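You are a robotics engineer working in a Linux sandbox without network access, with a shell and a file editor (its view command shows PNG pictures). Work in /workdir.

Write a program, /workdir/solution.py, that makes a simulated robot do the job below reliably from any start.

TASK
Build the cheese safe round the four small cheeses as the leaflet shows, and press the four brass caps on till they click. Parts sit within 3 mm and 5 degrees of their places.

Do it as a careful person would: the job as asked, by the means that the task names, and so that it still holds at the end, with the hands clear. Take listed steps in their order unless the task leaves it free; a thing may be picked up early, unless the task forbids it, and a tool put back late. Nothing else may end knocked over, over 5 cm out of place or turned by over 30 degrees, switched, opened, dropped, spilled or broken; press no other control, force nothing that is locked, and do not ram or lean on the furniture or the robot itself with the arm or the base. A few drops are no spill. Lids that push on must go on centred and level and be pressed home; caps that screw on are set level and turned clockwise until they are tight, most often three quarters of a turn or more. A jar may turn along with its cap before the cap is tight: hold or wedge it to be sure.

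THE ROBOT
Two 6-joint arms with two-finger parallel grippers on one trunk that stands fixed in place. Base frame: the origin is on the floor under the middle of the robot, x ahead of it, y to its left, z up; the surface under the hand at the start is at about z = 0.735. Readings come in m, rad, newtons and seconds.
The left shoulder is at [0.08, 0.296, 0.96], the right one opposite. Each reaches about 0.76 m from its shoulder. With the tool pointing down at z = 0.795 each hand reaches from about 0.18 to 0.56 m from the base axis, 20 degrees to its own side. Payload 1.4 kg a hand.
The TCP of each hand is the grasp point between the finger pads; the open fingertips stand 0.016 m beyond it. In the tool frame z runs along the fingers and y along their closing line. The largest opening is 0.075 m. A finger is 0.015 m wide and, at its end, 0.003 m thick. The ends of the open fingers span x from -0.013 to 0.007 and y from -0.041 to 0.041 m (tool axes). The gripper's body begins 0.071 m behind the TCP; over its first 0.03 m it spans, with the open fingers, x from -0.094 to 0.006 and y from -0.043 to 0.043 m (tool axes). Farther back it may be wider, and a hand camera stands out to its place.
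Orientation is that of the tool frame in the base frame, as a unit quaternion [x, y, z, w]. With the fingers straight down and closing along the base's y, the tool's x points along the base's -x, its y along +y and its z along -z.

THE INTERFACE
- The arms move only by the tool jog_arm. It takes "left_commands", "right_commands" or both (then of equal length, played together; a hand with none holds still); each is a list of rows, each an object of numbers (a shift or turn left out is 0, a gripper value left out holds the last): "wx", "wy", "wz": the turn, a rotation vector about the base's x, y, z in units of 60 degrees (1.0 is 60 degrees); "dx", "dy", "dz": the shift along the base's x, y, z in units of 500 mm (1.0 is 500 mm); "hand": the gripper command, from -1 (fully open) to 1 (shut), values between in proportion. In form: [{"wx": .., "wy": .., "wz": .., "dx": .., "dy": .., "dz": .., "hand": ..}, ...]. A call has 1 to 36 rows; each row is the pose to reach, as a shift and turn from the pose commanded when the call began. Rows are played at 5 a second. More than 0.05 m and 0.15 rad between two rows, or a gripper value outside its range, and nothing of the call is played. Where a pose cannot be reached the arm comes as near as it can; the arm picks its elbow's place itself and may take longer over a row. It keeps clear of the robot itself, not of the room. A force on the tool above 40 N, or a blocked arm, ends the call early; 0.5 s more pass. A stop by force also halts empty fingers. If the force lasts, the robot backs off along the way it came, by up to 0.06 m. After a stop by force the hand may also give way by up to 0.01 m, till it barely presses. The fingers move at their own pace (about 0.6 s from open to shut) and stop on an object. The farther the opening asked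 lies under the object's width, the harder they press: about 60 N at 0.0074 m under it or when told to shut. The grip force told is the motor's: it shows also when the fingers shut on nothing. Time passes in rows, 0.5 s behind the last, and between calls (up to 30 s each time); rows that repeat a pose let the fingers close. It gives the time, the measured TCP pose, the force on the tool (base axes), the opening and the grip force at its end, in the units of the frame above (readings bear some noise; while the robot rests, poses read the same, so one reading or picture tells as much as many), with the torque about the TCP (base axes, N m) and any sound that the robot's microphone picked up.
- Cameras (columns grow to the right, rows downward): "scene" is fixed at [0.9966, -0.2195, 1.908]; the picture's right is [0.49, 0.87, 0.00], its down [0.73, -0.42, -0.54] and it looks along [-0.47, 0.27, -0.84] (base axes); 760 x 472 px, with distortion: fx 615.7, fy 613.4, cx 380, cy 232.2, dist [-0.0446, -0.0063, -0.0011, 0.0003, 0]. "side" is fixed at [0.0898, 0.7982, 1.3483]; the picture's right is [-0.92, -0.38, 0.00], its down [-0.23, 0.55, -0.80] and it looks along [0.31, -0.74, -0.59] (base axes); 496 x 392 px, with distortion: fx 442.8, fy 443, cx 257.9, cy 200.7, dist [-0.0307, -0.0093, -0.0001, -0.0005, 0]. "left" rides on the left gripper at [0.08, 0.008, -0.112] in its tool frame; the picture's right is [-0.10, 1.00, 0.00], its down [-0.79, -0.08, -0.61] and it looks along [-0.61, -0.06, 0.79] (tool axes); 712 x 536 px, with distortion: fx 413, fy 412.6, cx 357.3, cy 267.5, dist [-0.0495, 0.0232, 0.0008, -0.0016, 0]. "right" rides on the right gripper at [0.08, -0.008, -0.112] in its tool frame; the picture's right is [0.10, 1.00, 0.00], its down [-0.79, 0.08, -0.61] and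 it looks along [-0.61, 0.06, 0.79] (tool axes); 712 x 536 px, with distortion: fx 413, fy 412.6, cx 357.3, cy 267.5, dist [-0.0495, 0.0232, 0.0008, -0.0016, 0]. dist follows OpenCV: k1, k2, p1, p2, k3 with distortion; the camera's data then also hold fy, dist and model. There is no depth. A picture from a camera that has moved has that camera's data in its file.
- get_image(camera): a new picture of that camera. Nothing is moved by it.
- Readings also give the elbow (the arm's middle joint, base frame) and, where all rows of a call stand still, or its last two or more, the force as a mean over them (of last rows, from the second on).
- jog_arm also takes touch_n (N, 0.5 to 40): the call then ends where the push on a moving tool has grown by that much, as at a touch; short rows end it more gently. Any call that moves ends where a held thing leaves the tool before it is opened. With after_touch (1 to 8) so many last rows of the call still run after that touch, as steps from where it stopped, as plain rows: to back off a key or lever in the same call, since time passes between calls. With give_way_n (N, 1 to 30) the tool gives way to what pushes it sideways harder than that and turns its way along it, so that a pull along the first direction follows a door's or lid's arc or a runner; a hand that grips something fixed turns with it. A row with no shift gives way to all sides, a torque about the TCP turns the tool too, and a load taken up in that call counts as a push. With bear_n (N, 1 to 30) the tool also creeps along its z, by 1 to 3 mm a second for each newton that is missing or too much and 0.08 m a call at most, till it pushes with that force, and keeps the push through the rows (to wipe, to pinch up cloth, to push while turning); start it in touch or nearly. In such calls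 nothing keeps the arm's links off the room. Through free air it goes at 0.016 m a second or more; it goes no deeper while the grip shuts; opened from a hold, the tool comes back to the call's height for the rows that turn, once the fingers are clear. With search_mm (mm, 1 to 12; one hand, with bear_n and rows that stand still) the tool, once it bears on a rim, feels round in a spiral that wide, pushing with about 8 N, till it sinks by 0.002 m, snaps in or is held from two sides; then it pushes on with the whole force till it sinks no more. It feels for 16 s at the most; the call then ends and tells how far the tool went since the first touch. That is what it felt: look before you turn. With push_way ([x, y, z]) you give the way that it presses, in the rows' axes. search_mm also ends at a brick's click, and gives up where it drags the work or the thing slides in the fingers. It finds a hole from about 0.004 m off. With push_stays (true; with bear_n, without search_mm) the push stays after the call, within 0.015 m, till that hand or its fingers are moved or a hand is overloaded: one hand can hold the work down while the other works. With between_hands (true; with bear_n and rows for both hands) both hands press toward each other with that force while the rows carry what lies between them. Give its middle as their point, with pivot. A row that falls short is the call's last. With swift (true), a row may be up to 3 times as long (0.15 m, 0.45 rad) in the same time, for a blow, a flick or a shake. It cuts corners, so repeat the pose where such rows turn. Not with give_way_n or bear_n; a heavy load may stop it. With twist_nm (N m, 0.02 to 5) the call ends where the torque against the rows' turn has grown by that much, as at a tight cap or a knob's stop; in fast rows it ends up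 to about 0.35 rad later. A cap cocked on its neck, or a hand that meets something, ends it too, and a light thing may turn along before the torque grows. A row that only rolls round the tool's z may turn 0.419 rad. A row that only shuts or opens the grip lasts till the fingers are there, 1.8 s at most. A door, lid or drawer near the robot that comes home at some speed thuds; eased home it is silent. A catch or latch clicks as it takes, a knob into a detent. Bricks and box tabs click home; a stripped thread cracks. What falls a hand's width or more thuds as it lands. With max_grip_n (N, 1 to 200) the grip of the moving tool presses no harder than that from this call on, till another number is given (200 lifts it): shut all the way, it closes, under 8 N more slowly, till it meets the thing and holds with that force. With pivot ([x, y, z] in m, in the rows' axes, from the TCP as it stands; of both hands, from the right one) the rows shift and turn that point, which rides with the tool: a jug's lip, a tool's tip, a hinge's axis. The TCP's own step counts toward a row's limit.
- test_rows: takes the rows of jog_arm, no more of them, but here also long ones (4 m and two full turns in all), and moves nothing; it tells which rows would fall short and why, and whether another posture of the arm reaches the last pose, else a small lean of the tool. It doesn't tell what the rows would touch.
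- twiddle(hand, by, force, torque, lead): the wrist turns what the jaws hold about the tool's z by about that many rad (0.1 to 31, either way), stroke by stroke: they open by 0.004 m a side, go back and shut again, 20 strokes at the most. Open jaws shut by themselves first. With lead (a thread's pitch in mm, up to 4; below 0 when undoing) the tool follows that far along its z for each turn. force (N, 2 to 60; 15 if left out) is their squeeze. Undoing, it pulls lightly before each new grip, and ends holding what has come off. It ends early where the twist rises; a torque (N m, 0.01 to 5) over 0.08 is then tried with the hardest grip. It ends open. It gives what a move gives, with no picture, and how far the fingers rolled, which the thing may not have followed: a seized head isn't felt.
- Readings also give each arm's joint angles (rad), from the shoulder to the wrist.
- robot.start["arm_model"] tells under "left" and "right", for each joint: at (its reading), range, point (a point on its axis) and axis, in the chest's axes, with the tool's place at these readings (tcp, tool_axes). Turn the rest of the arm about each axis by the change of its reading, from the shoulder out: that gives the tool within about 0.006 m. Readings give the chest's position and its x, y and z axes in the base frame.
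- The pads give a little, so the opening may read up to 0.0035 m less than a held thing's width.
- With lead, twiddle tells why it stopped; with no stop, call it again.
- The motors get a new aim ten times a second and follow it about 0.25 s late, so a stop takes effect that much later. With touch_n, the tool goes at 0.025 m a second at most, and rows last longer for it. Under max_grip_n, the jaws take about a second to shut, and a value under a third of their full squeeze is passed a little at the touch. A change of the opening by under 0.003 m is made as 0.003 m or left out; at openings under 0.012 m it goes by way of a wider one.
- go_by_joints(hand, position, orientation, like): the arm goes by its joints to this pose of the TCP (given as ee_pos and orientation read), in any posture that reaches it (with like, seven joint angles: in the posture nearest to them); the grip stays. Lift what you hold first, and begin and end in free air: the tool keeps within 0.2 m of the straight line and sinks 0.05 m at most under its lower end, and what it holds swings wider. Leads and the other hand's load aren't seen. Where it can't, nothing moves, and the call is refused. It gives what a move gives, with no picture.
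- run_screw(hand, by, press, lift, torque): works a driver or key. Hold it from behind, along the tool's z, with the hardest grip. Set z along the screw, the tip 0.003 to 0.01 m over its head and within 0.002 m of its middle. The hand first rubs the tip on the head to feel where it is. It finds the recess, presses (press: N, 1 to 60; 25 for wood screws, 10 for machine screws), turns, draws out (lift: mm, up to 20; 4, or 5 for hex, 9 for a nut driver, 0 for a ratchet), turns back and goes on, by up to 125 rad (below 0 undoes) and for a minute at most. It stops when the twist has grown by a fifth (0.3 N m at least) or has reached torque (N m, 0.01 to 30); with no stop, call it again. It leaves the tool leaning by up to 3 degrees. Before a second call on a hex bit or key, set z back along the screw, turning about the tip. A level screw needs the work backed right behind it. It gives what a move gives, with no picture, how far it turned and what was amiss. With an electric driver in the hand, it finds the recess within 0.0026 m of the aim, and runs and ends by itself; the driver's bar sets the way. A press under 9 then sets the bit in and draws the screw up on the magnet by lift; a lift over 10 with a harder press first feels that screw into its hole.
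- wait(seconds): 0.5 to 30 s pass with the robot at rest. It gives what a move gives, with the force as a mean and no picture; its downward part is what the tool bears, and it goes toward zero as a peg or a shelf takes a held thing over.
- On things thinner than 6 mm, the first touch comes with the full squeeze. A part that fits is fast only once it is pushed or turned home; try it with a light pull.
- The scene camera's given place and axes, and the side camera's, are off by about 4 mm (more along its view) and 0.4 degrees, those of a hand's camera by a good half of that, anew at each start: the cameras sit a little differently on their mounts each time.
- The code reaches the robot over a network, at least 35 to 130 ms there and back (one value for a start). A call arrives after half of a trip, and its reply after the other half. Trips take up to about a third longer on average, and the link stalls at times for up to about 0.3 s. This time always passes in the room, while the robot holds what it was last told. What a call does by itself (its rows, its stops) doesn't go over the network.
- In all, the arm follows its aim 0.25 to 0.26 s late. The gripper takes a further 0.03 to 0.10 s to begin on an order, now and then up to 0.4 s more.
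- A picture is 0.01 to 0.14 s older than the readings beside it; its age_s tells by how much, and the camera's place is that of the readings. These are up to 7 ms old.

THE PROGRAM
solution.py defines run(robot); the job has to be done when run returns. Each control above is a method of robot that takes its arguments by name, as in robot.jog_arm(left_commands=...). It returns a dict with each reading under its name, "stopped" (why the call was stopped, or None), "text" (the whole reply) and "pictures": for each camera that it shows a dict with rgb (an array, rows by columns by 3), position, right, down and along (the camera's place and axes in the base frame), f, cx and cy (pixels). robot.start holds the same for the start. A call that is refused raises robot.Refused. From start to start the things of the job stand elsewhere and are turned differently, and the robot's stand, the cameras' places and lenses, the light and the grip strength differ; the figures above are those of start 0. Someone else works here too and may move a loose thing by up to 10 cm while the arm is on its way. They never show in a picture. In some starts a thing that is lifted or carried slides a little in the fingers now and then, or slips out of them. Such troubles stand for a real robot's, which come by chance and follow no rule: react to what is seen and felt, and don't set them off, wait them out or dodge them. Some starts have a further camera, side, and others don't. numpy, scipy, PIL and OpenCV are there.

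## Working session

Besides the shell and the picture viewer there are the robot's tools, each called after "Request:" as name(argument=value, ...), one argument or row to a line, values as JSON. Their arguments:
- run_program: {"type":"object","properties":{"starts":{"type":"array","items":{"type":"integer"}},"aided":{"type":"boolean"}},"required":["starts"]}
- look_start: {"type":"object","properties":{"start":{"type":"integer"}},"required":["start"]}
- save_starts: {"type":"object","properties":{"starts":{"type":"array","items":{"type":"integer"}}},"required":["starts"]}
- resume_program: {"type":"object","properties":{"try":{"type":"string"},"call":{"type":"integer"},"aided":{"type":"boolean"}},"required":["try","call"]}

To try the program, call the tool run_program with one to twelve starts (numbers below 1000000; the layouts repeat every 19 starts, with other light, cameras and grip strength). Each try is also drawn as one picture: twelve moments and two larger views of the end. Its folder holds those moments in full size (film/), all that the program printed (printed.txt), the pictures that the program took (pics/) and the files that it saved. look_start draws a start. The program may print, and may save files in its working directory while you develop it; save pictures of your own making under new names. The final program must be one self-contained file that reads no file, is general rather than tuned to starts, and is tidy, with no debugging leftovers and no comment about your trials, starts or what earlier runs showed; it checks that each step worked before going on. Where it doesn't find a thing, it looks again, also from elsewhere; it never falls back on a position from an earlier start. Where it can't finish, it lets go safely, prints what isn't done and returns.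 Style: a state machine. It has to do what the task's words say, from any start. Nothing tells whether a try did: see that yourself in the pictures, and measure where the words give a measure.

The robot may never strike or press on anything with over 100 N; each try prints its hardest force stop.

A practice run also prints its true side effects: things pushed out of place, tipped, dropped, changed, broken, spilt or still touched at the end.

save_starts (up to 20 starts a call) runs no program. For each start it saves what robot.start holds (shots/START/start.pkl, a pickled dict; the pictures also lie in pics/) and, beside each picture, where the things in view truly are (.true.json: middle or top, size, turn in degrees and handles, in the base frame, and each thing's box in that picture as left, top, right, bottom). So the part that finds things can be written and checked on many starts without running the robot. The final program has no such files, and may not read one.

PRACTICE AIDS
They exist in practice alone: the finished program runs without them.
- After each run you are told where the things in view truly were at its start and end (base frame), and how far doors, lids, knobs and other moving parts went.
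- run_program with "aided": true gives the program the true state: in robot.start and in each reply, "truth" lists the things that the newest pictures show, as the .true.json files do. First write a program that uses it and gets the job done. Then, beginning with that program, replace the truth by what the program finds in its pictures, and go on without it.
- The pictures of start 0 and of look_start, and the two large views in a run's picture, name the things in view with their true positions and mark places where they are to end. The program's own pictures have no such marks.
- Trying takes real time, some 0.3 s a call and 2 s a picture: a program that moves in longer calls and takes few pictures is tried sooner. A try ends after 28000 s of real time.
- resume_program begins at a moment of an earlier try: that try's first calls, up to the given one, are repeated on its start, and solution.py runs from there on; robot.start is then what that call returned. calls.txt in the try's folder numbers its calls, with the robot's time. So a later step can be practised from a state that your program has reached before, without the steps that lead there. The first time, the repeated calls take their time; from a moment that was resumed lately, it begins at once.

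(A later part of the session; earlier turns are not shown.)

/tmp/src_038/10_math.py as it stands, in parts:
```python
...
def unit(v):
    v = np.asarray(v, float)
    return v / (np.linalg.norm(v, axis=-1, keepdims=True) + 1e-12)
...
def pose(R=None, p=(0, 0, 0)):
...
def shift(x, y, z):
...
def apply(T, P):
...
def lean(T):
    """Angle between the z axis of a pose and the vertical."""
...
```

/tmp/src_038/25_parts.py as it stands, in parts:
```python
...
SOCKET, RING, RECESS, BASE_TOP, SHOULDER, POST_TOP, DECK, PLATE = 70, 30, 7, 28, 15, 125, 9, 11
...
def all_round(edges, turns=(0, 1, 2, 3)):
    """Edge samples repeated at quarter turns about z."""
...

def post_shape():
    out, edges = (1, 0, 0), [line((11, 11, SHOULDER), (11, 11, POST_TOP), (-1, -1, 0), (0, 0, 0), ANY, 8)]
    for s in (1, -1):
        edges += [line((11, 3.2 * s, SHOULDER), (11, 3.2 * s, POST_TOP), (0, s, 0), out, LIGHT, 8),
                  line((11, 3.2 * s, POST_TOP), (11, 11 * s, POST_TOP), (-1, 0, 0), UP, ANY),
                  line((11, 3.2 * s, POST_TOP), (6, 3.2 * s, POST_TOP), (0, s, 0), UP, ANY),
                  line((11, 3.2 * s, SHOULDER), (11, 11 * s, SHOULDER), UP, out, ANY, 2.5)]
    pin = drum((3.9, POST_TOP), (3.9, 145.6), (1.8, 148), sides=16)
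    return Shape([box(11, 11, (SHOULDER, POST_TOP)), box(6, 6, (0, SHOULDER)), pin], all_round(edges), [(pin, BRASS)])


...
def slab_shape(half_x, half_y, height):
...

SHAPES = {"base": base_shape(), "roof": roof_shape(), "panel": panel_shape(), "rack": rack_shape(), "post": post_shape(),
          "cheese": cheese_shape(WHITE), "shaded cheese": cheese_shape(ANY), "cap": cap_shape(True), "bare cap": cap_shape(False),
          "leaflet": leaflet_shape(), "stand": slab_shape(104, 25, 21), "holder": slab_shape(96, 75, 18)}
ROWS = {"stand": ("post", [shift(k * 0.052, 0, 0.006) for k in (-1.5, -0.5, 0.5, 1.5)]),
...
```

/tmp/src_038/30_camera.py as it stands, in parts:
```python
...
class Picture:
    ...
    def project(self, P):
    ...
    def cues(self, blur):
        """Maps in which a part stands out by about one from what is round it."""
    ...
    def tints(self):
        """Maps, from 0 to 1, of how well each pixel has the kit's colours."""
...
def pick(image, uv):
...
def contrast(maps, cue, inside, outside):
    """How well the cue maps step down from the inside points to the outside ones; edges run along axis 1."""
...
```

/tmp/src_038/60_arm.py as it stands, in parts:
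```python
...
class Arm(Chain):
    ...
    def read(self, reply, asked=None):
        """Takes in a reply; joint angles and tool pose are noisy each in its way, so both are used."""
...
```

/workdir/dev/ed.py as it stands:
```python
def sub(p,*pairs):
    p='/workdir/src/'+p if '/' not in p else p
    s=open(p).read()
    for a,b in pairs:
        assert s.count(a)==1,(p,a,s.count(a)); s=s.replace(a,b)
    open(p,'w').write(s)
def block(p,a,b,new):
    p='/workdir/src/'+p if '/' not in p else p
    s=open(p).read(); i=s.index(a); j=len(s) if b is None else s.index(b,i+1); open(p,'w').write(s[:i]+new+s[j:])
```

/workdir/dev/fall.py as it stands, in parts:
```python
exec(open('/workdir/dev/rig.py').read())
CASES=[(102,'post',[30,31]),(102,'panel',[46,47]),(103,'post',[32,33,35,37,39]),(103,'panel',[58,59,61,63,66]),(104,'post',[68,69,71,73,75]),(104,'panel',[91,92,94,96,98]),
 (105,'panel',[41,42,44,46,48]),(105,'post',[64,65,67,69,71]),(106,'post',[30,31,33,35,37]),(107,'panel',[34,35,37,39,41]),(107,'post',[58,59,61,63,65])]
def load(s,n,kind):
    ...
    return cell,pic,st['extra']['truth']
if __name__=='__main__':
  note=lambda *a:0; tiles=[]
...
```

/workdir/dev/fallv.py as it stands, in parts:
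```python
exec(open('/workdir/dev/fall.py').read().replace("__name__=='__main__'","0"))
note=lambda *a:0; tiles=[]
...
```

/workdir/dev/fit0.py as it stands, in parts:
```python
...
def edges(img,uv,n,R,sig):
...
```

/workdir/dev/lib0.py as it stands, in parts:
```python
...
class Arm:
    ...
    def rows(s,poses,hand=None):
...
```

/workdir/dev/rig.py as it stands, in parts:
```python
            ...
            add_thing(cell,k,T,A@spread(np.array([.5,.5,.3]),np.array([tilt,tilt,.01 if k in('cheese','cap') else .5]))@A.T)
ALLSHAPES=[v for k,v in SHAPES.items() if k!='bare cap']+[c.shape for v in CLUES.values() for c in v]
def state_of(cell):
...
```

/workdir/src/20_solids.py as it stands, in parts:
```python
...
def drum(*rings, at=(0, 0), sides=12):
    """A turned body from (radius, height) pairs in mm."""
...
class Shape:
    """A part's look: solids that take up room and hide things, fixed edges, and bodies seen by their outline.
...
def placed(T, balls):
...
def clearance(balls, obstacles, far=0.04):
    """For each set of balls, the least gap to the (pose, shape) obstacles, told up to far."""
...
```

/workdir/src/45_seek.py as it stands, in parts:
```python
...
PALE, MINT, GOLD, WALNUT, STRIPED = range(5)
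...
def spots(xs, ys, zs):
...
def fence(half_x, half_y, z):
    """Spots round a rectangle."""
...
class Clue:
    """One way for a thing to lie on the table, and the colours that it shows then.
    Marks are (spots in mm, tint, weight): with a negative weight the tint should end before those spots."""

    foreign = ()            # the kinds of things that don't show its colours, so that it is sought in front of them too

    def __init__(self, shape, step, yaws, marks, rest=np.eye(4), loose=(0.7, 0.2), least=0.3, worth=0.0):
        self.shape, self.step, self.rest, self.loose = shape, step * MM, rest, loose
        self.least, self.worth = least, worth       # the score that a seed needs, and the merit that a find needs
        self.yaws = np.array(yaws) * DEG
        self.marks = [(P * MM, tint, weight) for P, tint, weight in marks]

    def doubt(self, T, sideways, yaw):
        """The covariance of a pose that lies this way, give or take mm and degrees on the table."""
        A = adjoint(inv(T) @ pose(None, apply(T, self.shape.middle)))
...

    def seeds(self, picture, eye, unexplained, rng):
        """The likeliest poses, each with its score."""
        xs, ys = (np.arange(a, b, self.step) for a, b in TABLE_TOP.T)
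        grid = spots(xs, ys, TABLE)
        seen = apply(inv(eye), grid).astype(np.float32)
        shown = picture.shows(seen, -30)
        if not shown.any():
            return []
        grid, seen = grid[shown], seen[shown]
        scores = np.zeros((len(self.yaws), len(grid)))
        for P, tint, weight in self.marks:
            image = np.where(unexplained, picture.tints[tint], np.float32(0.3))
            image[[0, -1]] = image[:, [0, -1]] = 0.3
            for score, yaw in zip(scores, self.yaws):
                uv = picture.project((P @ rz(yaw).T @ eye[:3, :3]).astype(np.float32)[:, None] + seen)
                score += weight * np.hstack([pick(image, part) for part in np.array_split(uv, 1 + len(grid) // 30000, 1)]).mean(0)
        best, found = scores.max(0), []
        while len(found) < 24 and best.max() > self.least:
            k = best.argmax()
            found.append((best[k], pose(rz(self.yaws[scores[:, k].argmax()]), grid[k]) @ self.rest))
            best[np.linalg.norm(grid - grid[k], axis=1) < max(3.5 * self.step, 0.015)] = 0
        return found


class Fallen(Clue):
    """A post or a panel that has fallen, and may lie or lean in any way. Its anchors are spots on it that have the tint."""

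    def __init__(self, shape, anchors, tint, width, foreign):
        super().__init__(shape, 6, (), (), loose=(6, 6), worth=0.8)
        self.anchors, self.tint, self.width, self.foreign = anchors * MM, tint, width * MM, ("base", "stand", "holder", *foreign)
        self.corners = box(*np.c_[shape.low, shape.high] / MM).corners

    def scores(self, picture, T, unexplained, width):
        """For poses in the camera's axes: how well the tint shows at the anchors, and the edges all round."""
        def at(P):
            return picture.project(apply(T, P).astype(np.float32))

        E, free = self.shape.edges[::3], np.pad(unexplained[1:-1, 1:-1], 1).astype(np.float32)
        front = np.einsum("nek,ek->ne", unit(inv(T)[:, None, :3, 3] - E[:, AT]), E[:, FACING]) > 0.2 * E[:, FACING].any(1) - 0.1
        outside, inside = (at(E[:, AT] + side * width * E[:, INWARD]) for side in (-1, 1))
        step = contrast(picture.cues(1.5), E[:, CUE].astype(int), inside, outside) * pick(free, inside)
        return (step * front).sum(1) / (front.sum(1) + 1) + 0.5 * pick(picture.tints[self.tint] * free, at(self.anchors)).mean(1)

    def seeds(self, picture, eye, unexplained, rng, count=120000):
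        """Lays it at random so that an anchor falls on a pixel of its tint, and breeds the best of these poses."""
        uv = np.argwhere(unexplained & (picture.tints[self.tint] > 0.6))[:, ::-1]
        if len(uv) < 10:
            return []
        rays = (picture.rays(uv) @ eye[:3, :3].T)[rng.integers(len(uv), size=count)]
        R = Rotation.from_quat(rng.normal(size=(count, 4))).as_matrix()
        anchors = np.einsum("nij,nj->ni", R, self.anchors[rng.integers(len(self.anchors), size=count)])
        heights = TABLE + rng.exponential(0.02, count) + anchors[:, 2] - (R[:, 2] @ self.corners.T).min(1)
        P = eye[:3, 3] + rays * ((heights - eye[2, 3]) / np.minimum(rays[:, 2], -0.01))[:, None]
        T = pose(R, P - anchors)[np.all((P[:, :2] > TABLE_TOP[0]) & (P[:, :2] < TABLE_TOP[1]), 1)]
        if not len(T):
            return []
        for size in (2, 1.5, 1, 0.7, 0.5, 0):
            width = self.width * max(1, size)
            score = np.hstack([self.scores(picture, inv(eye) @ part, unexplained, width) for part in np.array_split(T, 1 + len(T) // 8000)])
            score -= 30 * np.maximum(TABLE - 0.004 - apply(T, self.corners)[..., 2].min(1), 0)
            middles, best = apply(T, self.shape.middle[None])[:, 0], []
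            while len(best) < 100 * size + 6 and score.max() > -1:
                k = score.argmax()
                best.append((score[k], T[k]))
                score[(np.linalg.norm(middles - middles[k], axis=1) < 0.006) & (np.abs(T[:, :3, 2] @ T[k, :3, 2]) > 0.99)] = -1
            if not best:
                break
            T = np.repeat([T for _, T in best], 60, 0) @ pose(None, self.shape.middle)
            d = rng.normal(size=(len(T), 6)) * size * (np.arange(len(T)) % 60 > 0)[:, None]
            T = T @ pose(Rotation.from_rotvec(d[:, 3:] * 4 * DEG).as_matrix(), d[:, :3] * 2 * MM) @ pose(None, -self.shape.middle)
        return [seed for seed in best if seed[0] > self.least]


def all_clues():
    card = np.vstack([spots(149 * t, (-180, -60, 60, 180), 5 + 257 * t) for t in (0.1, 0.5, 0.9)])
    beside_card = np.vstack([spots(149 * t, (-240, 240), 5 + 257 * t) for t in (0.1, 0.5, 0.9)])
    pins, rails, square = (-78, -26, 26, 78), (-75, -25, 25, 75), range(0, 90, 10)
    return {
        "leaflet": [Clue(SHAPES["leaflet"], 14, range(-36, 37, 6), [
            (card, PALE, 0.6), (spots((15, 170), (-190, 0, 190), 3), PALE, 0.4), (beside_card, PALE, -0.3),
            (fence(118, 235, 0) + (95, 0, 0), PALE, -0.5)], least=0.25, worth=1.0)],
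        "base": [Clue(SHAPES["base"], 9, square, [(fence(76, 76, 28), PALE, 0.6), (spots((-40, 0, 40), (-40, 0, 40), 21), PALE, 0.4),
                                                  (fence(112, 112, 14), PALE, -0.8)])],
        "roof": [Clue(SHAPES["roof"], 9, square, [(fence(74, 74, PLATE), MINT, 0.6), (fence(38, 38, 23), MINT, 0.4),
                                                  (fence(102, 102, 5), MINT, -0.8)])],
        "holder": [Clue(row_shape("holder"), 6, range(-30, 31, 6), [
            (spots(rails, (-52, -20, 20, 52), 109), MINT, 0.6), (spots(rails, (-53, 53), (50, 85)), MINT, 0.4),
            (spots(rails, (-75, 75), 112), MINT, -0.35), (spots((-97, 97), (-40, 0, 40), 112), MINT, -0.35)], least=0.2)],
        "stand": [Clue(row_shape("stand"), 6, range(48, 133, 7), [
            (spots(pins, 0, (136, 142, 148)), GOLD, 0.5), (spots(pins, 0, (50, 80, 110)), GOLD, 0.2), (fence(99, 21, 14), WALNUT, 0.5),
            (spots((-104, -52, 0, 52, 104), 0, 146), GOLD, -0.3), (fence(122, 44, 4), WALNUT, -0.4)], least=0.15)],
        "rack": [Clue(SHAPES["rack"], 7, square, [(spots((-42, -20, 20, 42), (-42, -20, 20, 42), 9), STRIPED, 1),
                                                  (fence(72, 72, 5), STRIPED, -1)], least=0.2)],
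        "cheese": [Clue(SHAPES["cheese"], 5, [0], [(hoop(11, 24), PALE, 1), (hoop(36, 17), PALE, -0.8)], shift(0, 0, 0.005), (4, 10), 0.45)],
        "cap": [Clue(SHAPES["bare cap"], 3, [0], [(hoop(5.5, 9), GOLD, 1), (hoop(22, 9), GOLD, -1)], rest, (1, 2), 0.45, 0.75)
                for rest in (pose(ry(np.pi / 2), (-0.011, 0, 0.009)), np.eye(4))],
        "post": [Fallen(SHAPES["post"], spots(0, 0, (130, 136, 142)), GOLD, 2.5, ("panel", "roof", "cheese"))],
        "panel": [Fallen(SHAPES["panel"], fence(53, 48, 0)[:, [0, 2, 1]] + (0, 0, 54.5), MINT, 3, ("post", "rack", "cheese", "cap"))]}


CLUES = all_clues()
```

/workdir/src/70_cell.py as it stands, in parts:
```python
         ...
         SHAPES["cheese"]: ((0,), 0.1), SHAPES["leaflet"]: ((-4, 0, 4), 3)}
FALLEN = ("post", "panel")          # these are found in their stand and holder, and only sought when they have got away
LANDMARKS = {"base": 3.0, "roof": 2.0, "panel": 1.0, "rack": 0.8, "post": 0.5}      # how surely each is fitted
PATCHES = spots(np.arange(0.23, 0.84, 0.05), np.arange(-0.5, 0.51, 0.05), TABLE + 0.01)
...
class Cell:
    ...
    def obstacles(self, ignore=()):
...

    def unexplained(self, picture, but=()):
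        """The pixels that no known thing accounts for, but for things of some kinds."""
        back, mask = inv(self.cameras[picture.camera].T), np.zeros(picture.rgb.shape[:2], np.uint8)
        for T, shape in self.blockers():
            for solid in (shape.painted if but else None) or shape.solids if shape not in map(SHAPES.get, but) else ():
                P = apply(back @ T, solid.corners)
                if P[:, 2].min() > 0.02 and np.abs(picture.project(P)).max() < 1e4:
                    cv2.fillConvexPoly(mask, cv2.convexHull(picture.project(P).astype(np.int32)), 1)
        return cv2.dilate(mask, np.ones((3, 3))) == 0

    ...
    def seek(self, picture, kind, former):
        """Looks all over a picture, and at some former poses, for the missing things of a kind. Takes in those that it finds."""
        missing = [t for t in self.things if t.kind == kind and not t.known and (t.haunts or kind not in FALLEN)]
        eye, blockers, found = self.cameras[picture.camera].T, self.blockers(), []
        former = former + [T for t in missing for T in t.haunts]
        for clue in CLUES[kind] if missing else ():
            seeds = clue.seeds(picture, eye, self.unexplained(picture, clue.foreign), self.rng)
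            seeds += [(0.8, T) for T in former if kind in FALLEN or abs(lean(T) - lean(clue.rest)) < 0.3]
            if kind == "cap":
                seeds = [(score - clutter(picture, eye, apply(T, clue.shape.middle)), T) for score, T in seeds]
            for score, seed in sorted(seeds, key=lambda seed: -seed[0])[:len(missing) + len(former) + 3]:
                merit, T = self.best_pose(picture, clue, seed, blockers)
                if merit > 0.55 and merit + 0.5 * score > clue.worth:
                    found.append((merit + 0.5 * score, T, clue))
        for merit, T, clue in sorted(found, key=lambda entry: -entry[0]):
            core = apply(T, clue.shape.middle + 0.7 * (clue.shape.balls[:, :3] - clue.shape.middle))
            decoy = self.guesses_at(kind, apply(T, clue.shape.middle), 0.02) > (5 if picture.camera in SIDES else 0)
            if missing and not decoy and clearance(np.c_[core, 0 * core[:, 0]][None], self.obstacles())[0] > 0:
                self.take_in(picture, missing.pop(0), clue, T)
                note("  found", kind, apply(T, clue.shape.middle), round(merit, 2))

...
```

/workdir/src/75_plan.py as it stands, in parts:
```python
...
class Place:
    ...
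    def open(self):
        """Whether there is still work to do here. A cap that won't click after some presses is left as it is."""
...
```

View /workdir/v/a.png

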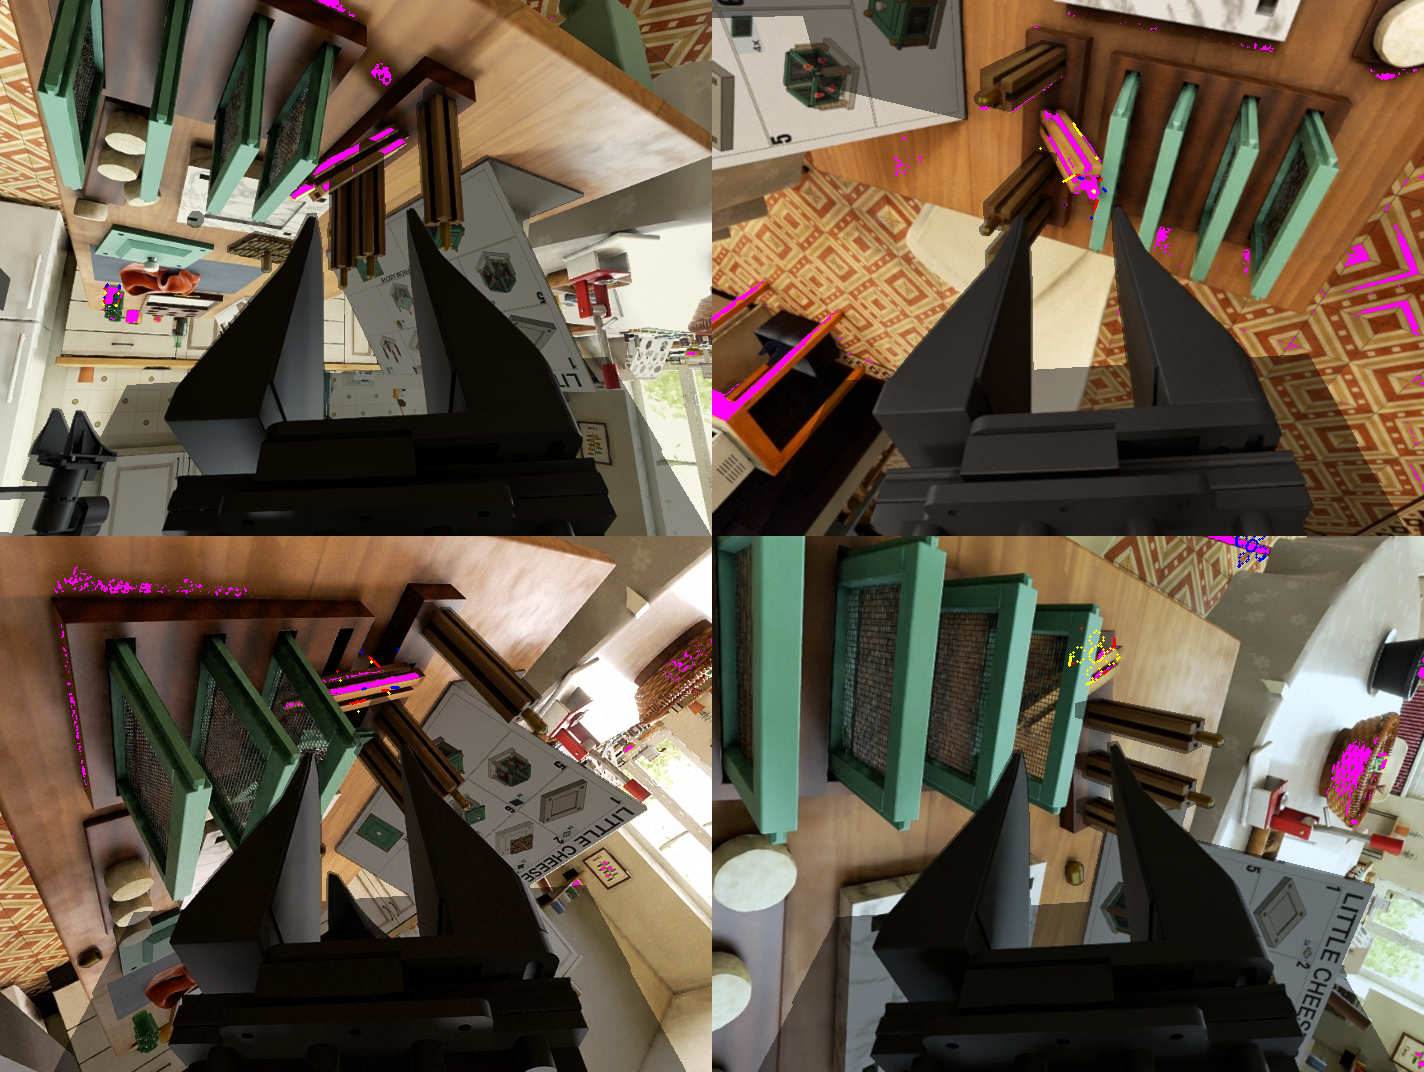

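```bash
cd /workdir && cat > /tmp/e2.py <<'EOF'
exec(open('dev/ed.py').read())
sub('45_seek.py',
('''    foreign = ()            # the kinds of things that don't show its colours, so that it is sought in front of them too

''',''),
('unexplained, rng):\n        """The likeliest','unexplained):\n        """The likeliest'),
(''',
        "post": [Fallen(SHAPES["post"], spots(0, 0, (130, 136, 142)), GOLD, 2.5, ("panel", "roof", "cheese"))],
        "panel": [Fallen(SHAPES["panel"], fence(53, 48, 0)[:, [0, 2, 1]] + (0, 0, 54.5), MINT, 3, ("post", "rack", "cheese", "cap"))]}''','}'),
('CLUES = all_clues()\n','''CLUES = all_clues()
FALLEN = {"post": Fallen(SHAPES["whole post"], LIGHT, 70), "panel": Fallen(SHAPES["panel"], GREEN, 54.5)}
'''))
block('45_seek.py','class Fallen','def all_clues','''class Fallen(Clue):
    """A post or a panel that has fallen, and may lie or lean in any way. It is sought by its long edges, in several views at once.
    Each view is a picture, the camera's pose and the pixels that nothing else accounts for."""

    def __init__(self, shape, cue, waist):
        super().__init__(shape, 4, (), (), loose=(3, 3))
        self.cue, self.waist, self.corners = cue, shift(0, 0, waist * MM), box(*np.c_[shape.low, shape.high] / MM).corners
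        self.flip = self.waist @ pose(rx(np.pi)) @ inv(self.waist)
        self.edges = shape.edges[(np.abs(shape.edges[:, ALONG][:, 1]) < 0.1) & (np.abs(shape.edges[:, ALONG][:, 2]) > 0.9) | (cue == GREEN)]

    def laid(self, view, spot, count, rng):
        """Random poses low over the table near a spot, each with one of its edges on an edge in the picture."""
        picture, eye, free = view
        slope = np.stack([cv2.Sobel(picture.cues(0)[self.cue], cv2.CV_32F, *way, scale=0.25) for way in ((1, 0), (0, 1))], -1)
        v, u = np.nonzero(free * np.linalg.norm(slope, axis=-1) > 0.35)
        if not len(u):
            return np.zeros((0, 4, 4))
        k, own = rng.integers(len(u), size=count), self.edges[self.edges[:, CUE] == self.cue]
        rays, rise = unit(picture.rays(np.c_[u, v]) @ eye[:3, :3].T)[k], slope[v, u][k] @ eye[:3, :2].T
        E, R = own[rng.integers(len(own), size=count)], Rotation.from_quat(rng.normal(size=(count, 4)))
        across = np.cross(R.apply(E[:, ALONG]), rays)
        across *= np.sign((across * R.apply(E[:, INWARD])).sum(1))[:, None]
        R = Rotation.from_rotvec(rays * np.arctan2((np.cross(across, rise) * rays).sum(1), (across * rise).sum(1))[:, None]) * R
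        heights = TABLE + rng.exponential(0.02, count) + R.apply(E[:, AT])[:, 2] - (R.as_matrix()[:, 2] @ self.corners.T).min(1)
        P = eye[:3, 3] + rays * ((heights - eye[2, 3]) / np.minimum(rays[:, 2], -0.01))[:, None]
        good = ((R.apply(E[:, FACING]) * rays).sum(1) < -0.2) & (np.linalg.norm((P - spot)[:, :2], axis=1) < 0.22)
        return pose(R.as_matrix(), P - R.apply(E[:, AT]))[good]

    def score(self, view, T, width, E):
        """How well some edges show in a view, for many poses."""
        picture, eye, free = view
        T = (inv(eye) @ T).astype(np.float32)
        sight = unit(inv(T)[:, None, :3, 3] - E[:, AT])
        facing, end_on = (np.einsum("nek,ek->ne", sight, E[:, way]) for way in (FACING, ALONG))
        outside, inside = (picture.project(apply(T, (E[:, AT] + side * width * E[:, INWARD]).astype(np.float32))) for side in (-1, 1))
        weight = np.where(E[:, FACING].any(1), np.clip(3 * facing, 0, 1), 0.5) * (1 - end_on ** 2) * pick(free, inside) * pick(free, outside)
        return (weight * (contrast(picture.cues(0), E[:, CUE].astype(int), inside, outside) - 0.25)).mean(1)

    def guesses(self, views, spot, haunts, obstacles, rng):
        """Breeds the best of many random poses. Gives a few that differ."""
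        T = np.vstack([haunts] + [self.laid(view, spot, 240000 // len(views), rng) for view in views])
        for size in (3, 3, 2, 2, 1.5, 1, 1, 0.6, 0.4, 0):
            E = self.edges[::3 if size > 2 else 2]
            score = np.hstack([sum(self.score(view, part, (2 + 0.5 * size) * MM, E) for view in views) for part in np.array_split(T, 1 + len(T) // 4000)])
            T, score = T[np.argsort(-score)[:2000]], -np.sort(-score)[:2000]
            balls = placed(T, self.shape.balls[::4])
            score += 10 * np.minimum(np.minimum(clearance(balls, obstacles, 0), balls[..., 2].min(1) - TABLE) + 0.003, 0)
            middles, best = (T @ self.waist)[:, :3, 3], []
            while len(best) < 40 * size + 4 and score.max() > -np.inf:
                best.append(score.argmax())
                score[(np.linalg.norm(middles - middles[best[-1]], axis=1) < 0.008) & (np.abs(T[:, :3, 2] @ T[best[-1], :3, 2]) > 0.98)] = -np.inf
            T = np.repeat(T[best], 80 if size else 1, 0)
            d = rng.normal(size=(len(T), 6)) * size * rng.uniform(0, 2, (len(T), 6)) * (np.arange(len(T)) % 80 > 0)[:, None]
            T = T @ self.waist @ pose(Rotation.from_rotvec(d[:, 3:] * 2 * DEG).as_matrix(), d[:, :3] * 1.5 * MM) @ inv(self.waist)
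        return T


''')
sub('25_parts.py',('def post_shape():','def post_shape(whole):'),
('''    pin = drum((3.9, POST_TOP), (3.9, 145.6), (1.8, 148), sides=16)
    return Shape([box(11, 11, (SHOULDER, POST_TOP)), box(6, 6, (0, SHOULDER)), pin], all_round(edges), [(pin, BRASS)])''',
'''    pin, foot = drum((3.9, POST_TOP), (3.9, 145.6), (1.8, 148), sides=16), box(6, 6, (0, SHOULDER))
    return Shape([box(11, 11, (SHOULDER, POST_TOP)), foot, pin], all_round(edges), [(pin, BRASS)] + [(foot, ANY)] * whole)'''),
('"post": post_shape(),\n','"post": post_shape(False),\n'),
('"holder": slab_shape(96, 75, 18)}','"holder": slab_shape(96, 75, 18), "whole post": post_shape(True)}'))
sub('70_cell.py',
('FALLEN = ("post", "panel")          # these are found in their stand and holder, and only sought when they have got away\n',''),
('''    def unexplained(self, picture, but=()):
        """The pixels that no known thing accounts for, but for things of some kinds."""
''','''    def unexplained(self, picture, on_top=False):
        """The pixels that no known thing accounts for; with on_top, also those of flat things and wire mesh."""
'''),
('''            for solid in (shape.painted if but else None) or shape.solids if shape not in map(SHAPES.get, but) else ():
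''','''            for solid in shape.solids if not on_top else shape.painted or shape.solids * (shape not in FLAT):
'''),
('LANDMARKS = ','FLAT = [SHAPES[kind] for kind in ("base", "stand", "holder")]\nLANDMARKS = '),
('''        missing = [t for t in self.things if t.kind == kind and not t.known and (t.haunts or kind not in FALLEN)]
        eye, blockers, found = self.cameras[picture.camera].T, self.blockers(), []
        former = former + [T for t in missing for T in t.haunts]
        for clue in CLUES[kind] if missing else ():
            seeds = clue.seeds(picture, eye, self.unexplained(picture, clue.foreign), self.rng)
            seeds += [(0.8, T) for T in former if kind in FALLEN or abs(lean(T) - lean(clue.rest)) < 0.3]
''','''        missing = [t for t in self.things if t.kind == kind and not t.known]
        if not missing or kind not in CLUES:
            return
        eye, unexplained, blockers, found = self.cameras[picture.camera].T, self.unexplained(picture), self.blockers(), []
        for clue in CLUES[kind]:
            seeds = clue.seeds(picture, eye, unexplained)
            seeds += [(0.8, T) for T in former if abs(lean(T) - lean(clue.rest)) < 0.3]
'''))
sub('/workdir/dev/rig.py',("ALLSHAPES=[v for k,v in SHAPES.items() if k!='bare cap']+[c.shape for v in CLUES.values() for c in v]","ALLSHAPES=[v for k,v in SHAPES.items() if k not in('bare cap','whole post')]+[c.shape for v in CLUES.values() for c in v]+[SHAPES['whole post']]"))
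block('/workdir/dev/fall.py',"if __name__",None,'''def truth_of(s,kind,ns):
    tr=pickle.load(open(f'runs/039_start{s}/s{ns[0]:04d}.pkl','rb'))['extra']['truth']; U_=[u for u in tr if kind in u['name']]
    return max(U_,key=lambda u:(u['tilt']>8,abs(u['centre'][2]-np.median([v['centre'][2] for v in U_]))))
def views_of(s,kind,ns):
    V=[];B=[]
    for n in ns:
        cell,pic,_=load(s,n,kind); V.append((pic,cell.cameras[pic.camera].T,np.pad(cell.unexplained(pic,True)[1:-1,1:-1],1).astype(np.float32))); B.append(cell.blockers())
    return cell,V,B
if __name__=='__main__':
  note=lambda *a:0; tiles=[]
  for s,kind,ns in CASES:
    if len(sys.argv)>1 and sys.argv[1] not in (kind,str(s)) or len(ns)<3: continue
    u=truth_of(s,kind,ns); cell,V,B=views_of(s,kind,ns[2:]); clue=FALLEN[kind]; th=[t for t in cell.things if t.kind==kind and not t.known][0]
    t0=time.process_time(); G=clue.guesses(V,th.middle,th.T[None],cell.obstacles(),cell.rng); dt=time.process_time()-t0
    print(s,kind,u['tilt'],'%.0fs'%dt)
    for T in G[:3]:
      for T in (T,T@clue.flip)[:1+(kind=='post')]:
        F=[Fit(p,cell.sight(p,e,clue.shape,b),inv(e)@T,clue.doubt(T,3,3),cell.rng) for (p,e,_),b in zip(V,B)]
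        print('   e%.0f a%.0f'%(np.linalg.norm(apply(T,clue.shape.middle)-u['centre'])*1e3,lean(T)/DEG),'sc %.3f'%sum(clue.score(v,T[None],.002,clue.edges) for v in V)[0],' '.join('n%d s%.2f'%(f.count,f.share) for f in F),flush=True)
''')
EOF
python3 /tmp/e2.py
(OMP_NUM_THREADS=1 python3 dev/fall.py post > /tmp/fp.txt 2>&1 &  OMP_NUM_THREADS=1 python3 dev/fall.py panel > /tmp/fq.txt 2>&1; wait); cat /tmp/fp.txt /tmp/fq.txt
```

```text
103 post 49 4s
   e70 a90 sc 0.223 n101 s0.34 n30 s0.41 n98 s0.47
   e76 a90 sc 0.223 n83 s0.46 n31 s0.44 n97 s0.55
   e85 a106 sc 0.204 n36 s0.35 n45 s0.49 n131 s0.42
   e90 a74 sc 0.204 n46 s0.46 n59 s0.41 n127 s0.42
   e60 a91 sc 0.203 n88 s0.45 n80 s0.62 n102 s0.38
   e57 a89 sc 0.203 n112 s0.36 n48 s0.57 n90 s0.34
104 post 35 4s
   e128 a91 sc 0.255 n93 s0.36 n89 s0.51 n0 s0.00
   e125 a89 sc 0.255 n92 s0.52 n89 s0.44 n0 s0.00
   e127 a92 sc 0.238 n107 s0.47 n69 s0.54 n0 s0.00
   e131 a88 sc 0.238 n103 s0.39 n89 s0.54 n0 s0.00
   e136 a90 sc 0.252 n121 s0.32 n93 s0.43 n0 s0.00
   e131 a90 sc 0.252 n104 s0.44 n85 s0.30 n0 s0.00
105 post 91 4s
   e12 a89 sc 0.409 n59 s0.78 n141 s0.55 n81 s0.85
   e5 a91 sc 0.409 n59 s1.00 n142 s0.62 n93 s0.97
   e17 a80 sc 0.340 n95 s0.49 n140 s0.46 n70 s0.66
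   e22 a100 sc 0.340 n86 s0.40 n120 s0.57 n65 s0.49
   e14 a85 sc 0.328 n55 s0.67 n140 s0.58 n74 s0.78
   e21 a95 sc 0.328 n85 s0.49 n141 s0.56 n77 s0.74
106 post 91 4s
   e130 a149 sc 0.163 n63 s0.58 n26 s0.32 n59 s0.42
   e131 a31 sc 0.163 n61 s0.29 n24 s0.38 n76 s0.49
   e17 a114 sc 0.173 n26 s0.45 n77 s0.51 n0 s0.00
   e12 a66 sc 0.173 n13 s0.59 n63 s0.52 n0 s0.00
   e11 a80 sc 0.175 n27 s0.45 n85 s0.63 n0 s0.00
   e12 a100 sc 0.175 n40 s0.36 n106 s0.63 n14 s0.51
107 post 91 5s
   e11 a89 sc 0.629 n142 s0.77 n87 s0.88 n156 s0.76
   e3 a91 sc 0.629 n165 s0.87 n108 s0.90 n188 s0.93
   e9 a91 sc 0.565 n165 s0.83 n118 s0.76 n186 s0.66
   e3 a89 sc 0.565 n143 s0.76 n132 s0.65 n158 s0.72
   e13 a88 sc 0.504 n133 s0.57 n124 s0.55 n161 s0.60
   e21 a92 sc 0.504 n172 s0.57 n126 s0.68 n186 s0.60
103 panel 24 8s
   e10 a97 sc 0.069 n47 s0.64 n116 s0.57 n54 s0.47
   e6 a25 sc 0.070 n42 s0.85 n116 s0.75 n40 s0.98
   e29 a5 sc 0.074 n46 s0.64 n55 s0.53 n82 s0.56
104 panel 75 10s
   e4 a75 sc 0.242 n85 s0.87 n108 s0.98 n147 s0.78
   e12 a88 sc 0.147 n83 s0.70 n98 s0.48 n140 s0.63
   e6 a66 sc 0.149 n86 s0.84 n108 s0.98 n147 s0.80
105 panel 94 9s
   e108 a83 sc 0.038 n30 s0.24 n36 s0.47 n46 s0.56
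   e34 a84 sc 0.038 n55 s0.48 n97 s0.33 n68 s0.54
   e107 a86 sc 0.042 n33 s0.30 n36 s0.60 n44 s0.62
107 panel 28 8s
   e41 a102 sc 0.063 n39 s0.56 n38 s0.54 n61 s0.50
   e41 a117 sc 0.063 n40 s0.57 n41 s0.66 n59 s0.47
   e42 a125 sc 0.062 n38 s0.55 n25 s0.53 n64 s0.43
```

```bash
cd /workdir && cat > dev/fallv.py <<'EOF'
exec(open('/workdir/dev/fall.py').read().replace("__name__=='__main__'","0"))
note=lambda *a:0; rows=[]
for a in sys.argv[1:]:
    s,kind=a.split(':'); s=int(s); ns=[n for S,k,n in CASES if S==s and k==kind][0]; u=truth_of(s,kind,ns); cell,V,B=views_of(s,kind,ns[2:]); row=[]
    for pic,eye,free in V:
        im=(pic.rgb*(0.6+0.4*free[...,None])).astype(np.uint8); c=pic.project(apply(inv(eye),np.array(u['centre'])))
        row.append(cv2.resize(cv2.getRectSubPix(im,(300,220),tuple(map(float,c))),(450,330),interpolation=cv2.INTER_CUBIC))
    rows.append(np.hstack(row))
cv2.imwrite('v/a.png',np.vstack(rows)[...,::-1])
EOF
OMP_NUM_THREADS=1 python3 dev/fallv.py 103:post 104:post 105:panel 107:panel
```

```text
(no output)
```

View /workdir/v/a.png

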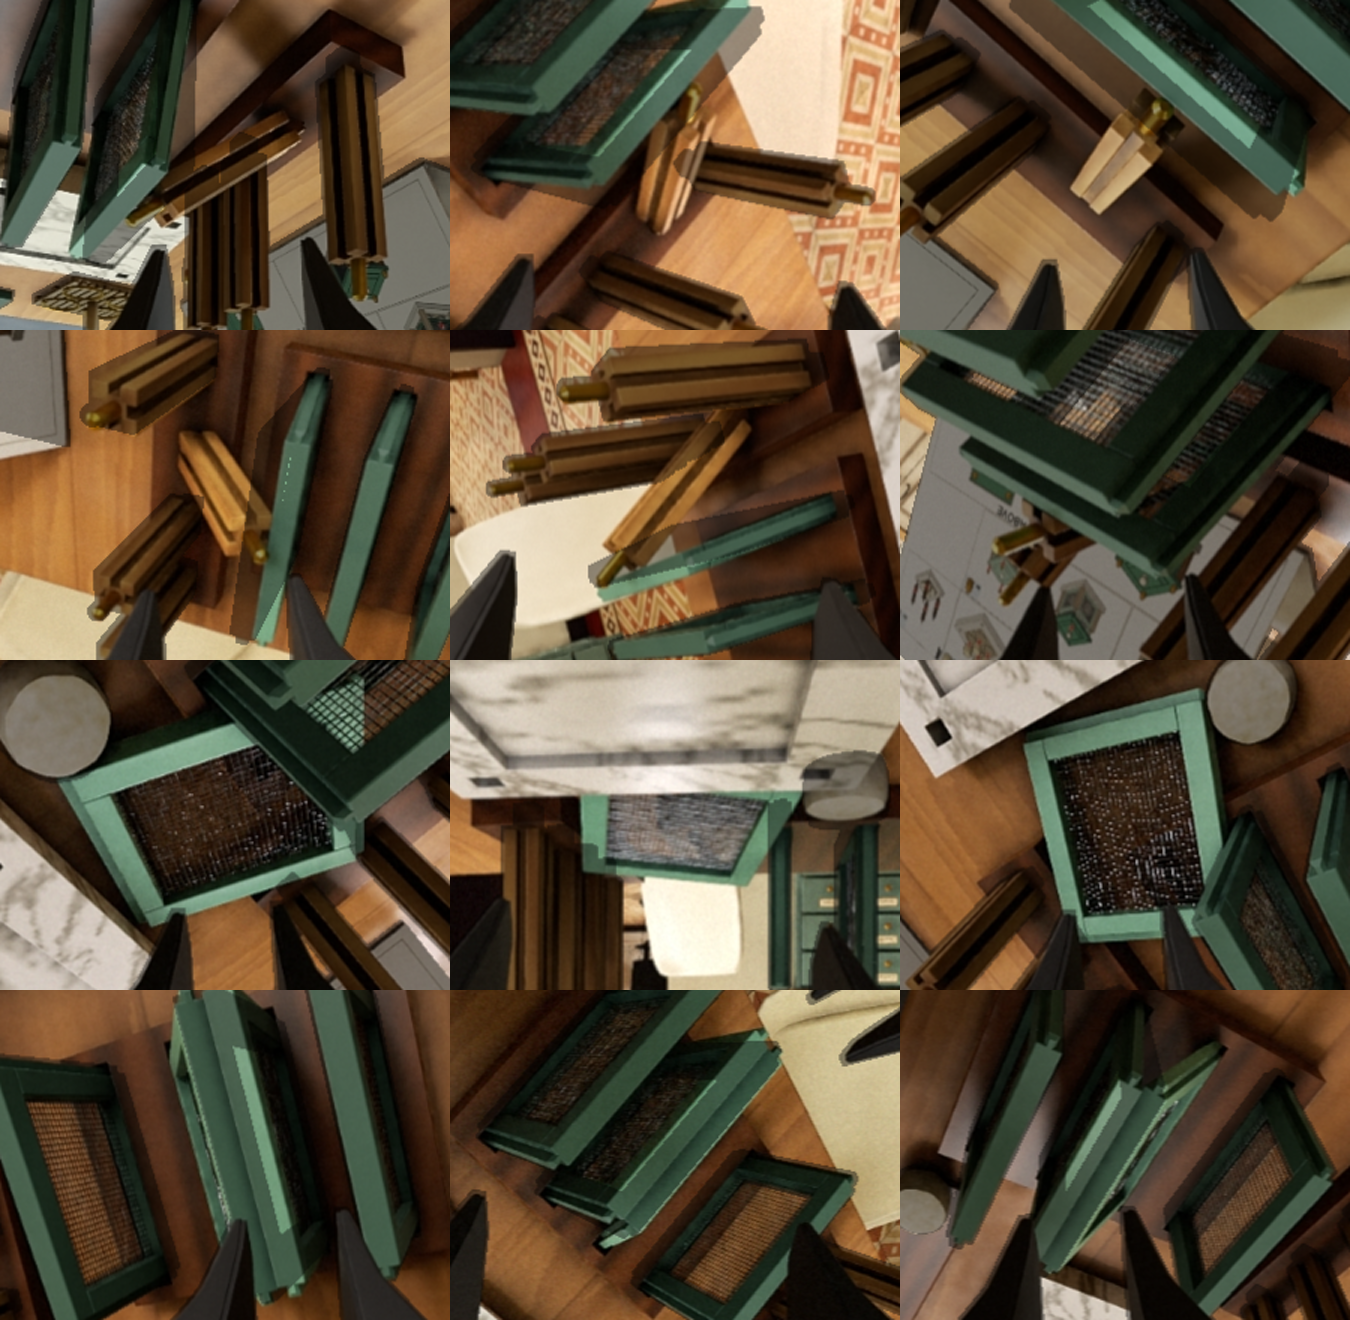

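```bash
cd /workdir && cat > /tmp/e3.py <<'EOF'
exec(open('dev/ed.py').read())
block('45_seek.py','class Fallen','def all_clues','''class Fallen(Clue):
    """A post or a panel that has fallen, and may lie or lean in any way. It is sought as a few rods, in several views at once.
    A rod is its two ends, some distances across it, a cue and a weight. The cue stands out on it, or changes only across it.
    A view is a picture, the camera's pose and the pixels that nothing else accounts for."""

    def __init__(self, shape, waist, tint, rods):
        super().__init__(shape, 4, (), (), loose=(3, 3))
        self.rods = [(np.linspace(a, b, 5) * MM, np.array(across) * MM, cue, weight) for a, b, across, cue, weight in rods]
        self.tint, self.anchors = tint, np.vstack([P for P, _, cue, _ in self.rods if cue != ANY])
        self.waist, self.corners = shift(0, 0, waist * MM), box(*np.c_[shape.low, shape.high] / MM).corners

    def turned(self, T, R, way=(0, 0, 0)):
        return T @ self.waist @ pose(R, way) @ inv(self.waist)

    def laid(self, view, spot, count, rng):
        """Random poses low over the table near a spot, each with a point of a rod on a pixel of its tint."""
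        picture, eye, free = view
        uv = np.argwhere(free * picture.tints[self.tint] > 0.5)[:, ::-1]
        if not len(uv):
            return np.zeros((0, 4, 4))
        rays = (picture.rays(uv) @ eye[:3, :3].T)[rng.integers(len(uv), size=count)]
        R = Rotation.from_quat(rng.normal(size=(count, 4)))
        anchors = R.apply(self.anchors[rng.integers(len(self.anchors), size=count)])
        heights = TABLE + rng.exponential(0.02, count) + anchors[:, 2] - (R.as_matrix()[:, 2] @ self.corners.T).min(1)
        P = eye[:3, 3] + rays * ((heights - eye[2, 3]) / np.minimum(rays[:, 2], -0.01))[:, None]
        return pose(R.as_matrix(), P - anchors)[np.linalg.norm((P - spot)[:, :2], axis=1) < 0.25]

    def score(self, view, T, blur):
        picture, eye, free = view
        score = np.zeros(len(T))
        for P, across, cue, weight in self.rods:
            P = apply(inv(eye) @ T, P).astype(np.float32)
            side = np.cross(unit(P[:, -1] - P[:, 0]), unit(P[:, 2]))
            uv = picture.project(P[:, :, None] + unit(side)[:, None, None] * across[:, None]).reshape(len(T), -1, 2)
            shade, shown = (pick(image, uv).reshape(len(T), 5, -1) for image in (picture.cues(blur)[cue], free))
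            step, shown = np.clip(np.diff(shade), -1, 1), shown[..., 1:] * shown[..., :-1]
            if cue == ANY:
                merit = np.abs((step * shown).mean(1)) - 0.5 * (step * shown).std(1) - 0.1 * shown.mean(1)
            else:
                merit = (np.minimum(step[..., 0], -step[..., 1]) + 0.5 * (step[..., 0] - step[..., 1]) - 0.4)[..., None] * shown
            score += weight * merit.reshape(len(T), -1).mean(1) * np.linalg.norm(side, axis=1)
        return score

    def guesses(self, views, spot, obstacles, rng):
        """Breeds the best of many random poses. Gives a few that differ."""
        T = np.vstack([self.laid(view, spot, 300000 // len(views), rng) for view in views])
        for size in (3, 3, 2, 2, 1.5, 1, 1, 0.6, 0.4, 0) if len(T) else ():
            parts = np.array_split(T, 1 + len(T) // 9000)
            score = np.hstack([sum(self.score(view, part, 2 if size > 1 else 0) for view in views) for part in parts])
            T, score = T[np.argsort(-score)[:2000]], -np.sort(-score)[:2000]
            balls = placed(T, self.shape.balls[::4])
            score += 20 * np.minimum(np.minimum(clearance(balls, obstacles, 0), balls[..., 2].min(1) - TABLE) + 0.005, 0)
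            middles, best = (T @ self.waist)[:, :3, 3], []
            while len(best) < 40 * size + 3 and score.max() > -np.inf:
                best.append(score.argmax())
                score[(np.linalg.norm(middles - middles[best[-1]], axis=1) < 0.008) & (T[:, :3, 2] @ T[best[-1], :3, 2] > 0.98)] = -np.inf
            T = np.repeat(T[best], 80 if size else 1, 0)
            d = rng.normal(size=(len(T), 6)) * size * rng.uniform(0, 2, (len(T), 6)) * (np.arange(len(T)) % 80 > 0)[:, None]
            T = self.turned(T, Rotation.from_rotvec(d[:, 3:] * 2 * DEG).as_matrix(), d[:, :3] * 1.5 * MM)
        return T


''')
block('45_seek.py','FALLEN = ',None,'''FALLEN = {"post": Fallen(SHAPES["whole post"], 74, GOLD, [((0, 0, 25), (0, 0, 115), range(-18, 19, 4), ANY, 2),
                                                          ((0, 0, 130), (0, 0, 143), (-8, 0, 8), BRASS, 0.25)]),
          "panel": Fallen(SHAPES["panel"], 54.5, MINT, [(*ends, (-13, 0, 13), GREEN, 0.25) for s in (1, -1) for ends in (
              ((54 * s, 0, 19), (54 * s, 0, 90)), ((-38, 0, 54.5 + 48 * s), (38, 0, 54.5 + 48 * s)))])}
''')
block('/workdir/dev/fall.py',"    t0=time.process_time(); G",None,'''    t0=time.process_time(); G=clue.guesses(V,th.middle,cell.obstacles(),cell.rng); dt=time.process_time()-t0
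    print(s,kind,u['tilt'],'%.0fs'%dt)
    for T in G[:2]:
        res=[]
        for R in ([rz(a*DEG)@F for a in range(0,90,15) for F in (np.eye(3),rx(np.pi))] if kind=='post' else [np.eye(3)]):
            X=clue.turned(T,R); F=[Fit(p,cell.sight(p,e,clue.shape,b),inv(e)@X,clue.doubt(X,3,3),cell.rng) for (p,e,_),b in zip(V,B)]
            res.append((sum(f.count*f.share for f in F)/(sum(f.count for f in F)+30),X,F))
        m,X,F=max(res,key=lambda r:r[0])
        print('   e%.0f a%.0f'%(np.linalg.norm(apply(X,clue.shape.middle)-u['centre'])*1e3,lean(X)/DEG),'(a%.0f) sc %.3f m%.2f'%(lean(T)/DEG,sum(clue.score(v,T[None],0) for v in V)[0],m),' '.join('n%d s%.2f'%(f.count,f.share) for f in F),flush=True)
''')
EOF
python3 /tmp/e3.py
(OMP_NUM_THREADS=1 python3 dev/fall.py post > /tmp/fp.txt 2>&1 &  OMP_NUM_THREADS=1 python3 dev/fall.py panel > /tmp/fq.txt 2>&1; wait); cat /tmp/fp.txt /tmp/fq.txt
```

```text
103 post 49 4s
   e118 a92 (a88) sc 2.163 m0.57 n22 s1.00 n0 s0.00 n17 s1.00
   e93 a96 (a96) sc 1.586 m0.47 n96 s0.45 n69 s0.63 n135 s0.51
104 post 35 3s
   e124 a87 (a87) sc 2.406 m0.38 n96 s0.35 n57 s0.62 n0 s0.00
   e116 a91 (a91) sc 2.311 m0.46 n105 s0.44 n88 s0.63 n0 s0.00
105 post 91 3s
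   e22 a80 (a80) sc 1.821 m0.63 n82 s0.77 n120 s0.53 n100 s0.83
   e77 a98 (a82) sc 1.818 m0.40 n71 s0.24 n56 s0.66 n97 s0.49
106 post 91 3s
   e161 a23 (a157) sc 1.158 m0.36 n42 s0.57 n137 s0.31 n70 s0.49
   e162 a19 (a161) sc 1.140 m0.38 n64 s0.46 n116 s0.41 n78 s0.44
107 post 91 5s
   e21 a89 (a91) sc 2.754 m0.73 n136 s0.80 n74 s0.80 n150 s0.78
   e5 a91 (a91) sc 2.589 m0.82 n166 s0.86 n106 s0.83 n181 s0.92
103 panel 24 5s
   e94 a92 (a92) sc 0.729 m0.36 n56 s0.36 n101 s0.41 n36 s0.51
   e92 a88 (a88) sc 0.690 m0.27 n52 s0.34 n37 s0.33 n36 s0.33
104 panel 75 6s
   e2 a76 (a76) sc 4.030 m0.81 n85 s0.86 n108 s0.97 n147 s0.84
   e3 a107 (a107) sc 4.015 m0.83 n79 s0.91 n148 s0.94 n109 s0.84
105 panel 94 5s
   e8 a86 (a86) sc 2.468 m0.81 n76 s1.00 n63 s0.74 n90 s0.97
   e9 a96 (a96) sc 2.463 m0.75 n54 s1.00 n66 s0.67 n69 s0.95
107 panel 28 6s
   e25 a114 (a114) sc 0.386 m0.23 n0 s0.00 n30 s0.37 n34 s0.30
   e30 a53 (a53) sc 0.370 m0.35 n103 s0.41 n58 s0.33 n66 s0.44
```

```bash
cd /workdir && cat > /tmp/x1.py <<'EOF'
exec(open('/workdir/dev/fall.py').read().replace("__name__=='__main__'","0"))
note=lambda *a:0
for s,kind,ns in CASES:
    if kind!='post' or len(ns)<3: continue
    u=truth_of(s,kind,ns); cell,V,B=views_of(s,kind,ns[2:]); clue=FALLEN[kind]; th=[t for t in cell.things if t.kind==kind and not t.known][0]; rods=clue.rods
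    def terms(T):
        out=[]
        for r in rods:
            clue.rods=[(*r[:3],1)]; out.append(np.array([clue.score(v,T,0) for v in V]))
        clue.rods=rods; return np.array(out)
    rng=cell.rng; n=20000
    T=pose(rz(rng.uniform(0,7,n))@ry((u['tilt']+rng.normal(size=n)*1.5)*DEG),u['centre']+rng.normal(size=(n,3))*.0025)@inv(clue.waist)
    t=terms(T); k=(t[0]*2+t[1]*.5).sum(0).argmax(); print(s,'true',t[0,:,k],t[1,:,k])
    for w in (.25,1):
        clue.rods=rods=[rods[0],(*rods[1][:3],w)]
        G=clue.guesses(V,th.middle,cell.obstacles(),cell.rng); t=terms(G[:1]); print('    w',w,'e%.0f'%(np.linalg.norm(apply(G[0],clue.shape.middle)-u['centre'])*1e3),t[0,:,0],t[1,:,0])
EOF
OMP_NUM_THREADS=1 python3 /tmp/x1.py
```

```text
103 true [0.03 0.12 0.12] [0. 0. 0.]
    w 0.25 e81 [0.16 0.22 0.3 ] [0.   0.   1.54]
    w 1 e48 [0.3  0.04 0.12] [1.04 0.83 0.76]
104 true [ 0.21  0.22 -0.01] [0. 0. 0.]
    w 0.25 e122 [ 0.63  0.39 -0.  ] [1.07 0.06 0.  ]
    w 1 e116 [ 0.44  0.32 -0.  ] [1.31 1.53 0.  ]
105 true [ 0.3  -0.06  0.2 ] [-0.22  0.67  1.29]
    w 0.25 e12 [ 0.38  0.47 -0.05] [ 0.06 -0.31  1.  ]
    w 1 e114 [-0.    0.01  0.42] [0.3  1.6  0.97]
106 true [ 0.11  0.31 -0.01] [0.14 0.02 0.42]
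    w 0.25 e157 [0.04 0.3  0.01] [ 1.04 -0.06  1.47]
    w 1 e304 [0.   0.23 0.  ] [0.   1.6  1.54]
107 true [0.32 0.24 0.42] [ 0.01  1.26 -0.02]
    w 0.25 e20 [0.37 0.41 0.43] [0.31 0.   1.18]
    w 1 e46 [0.24 0.1  0.25] [0.81 0.84 1.47]
```

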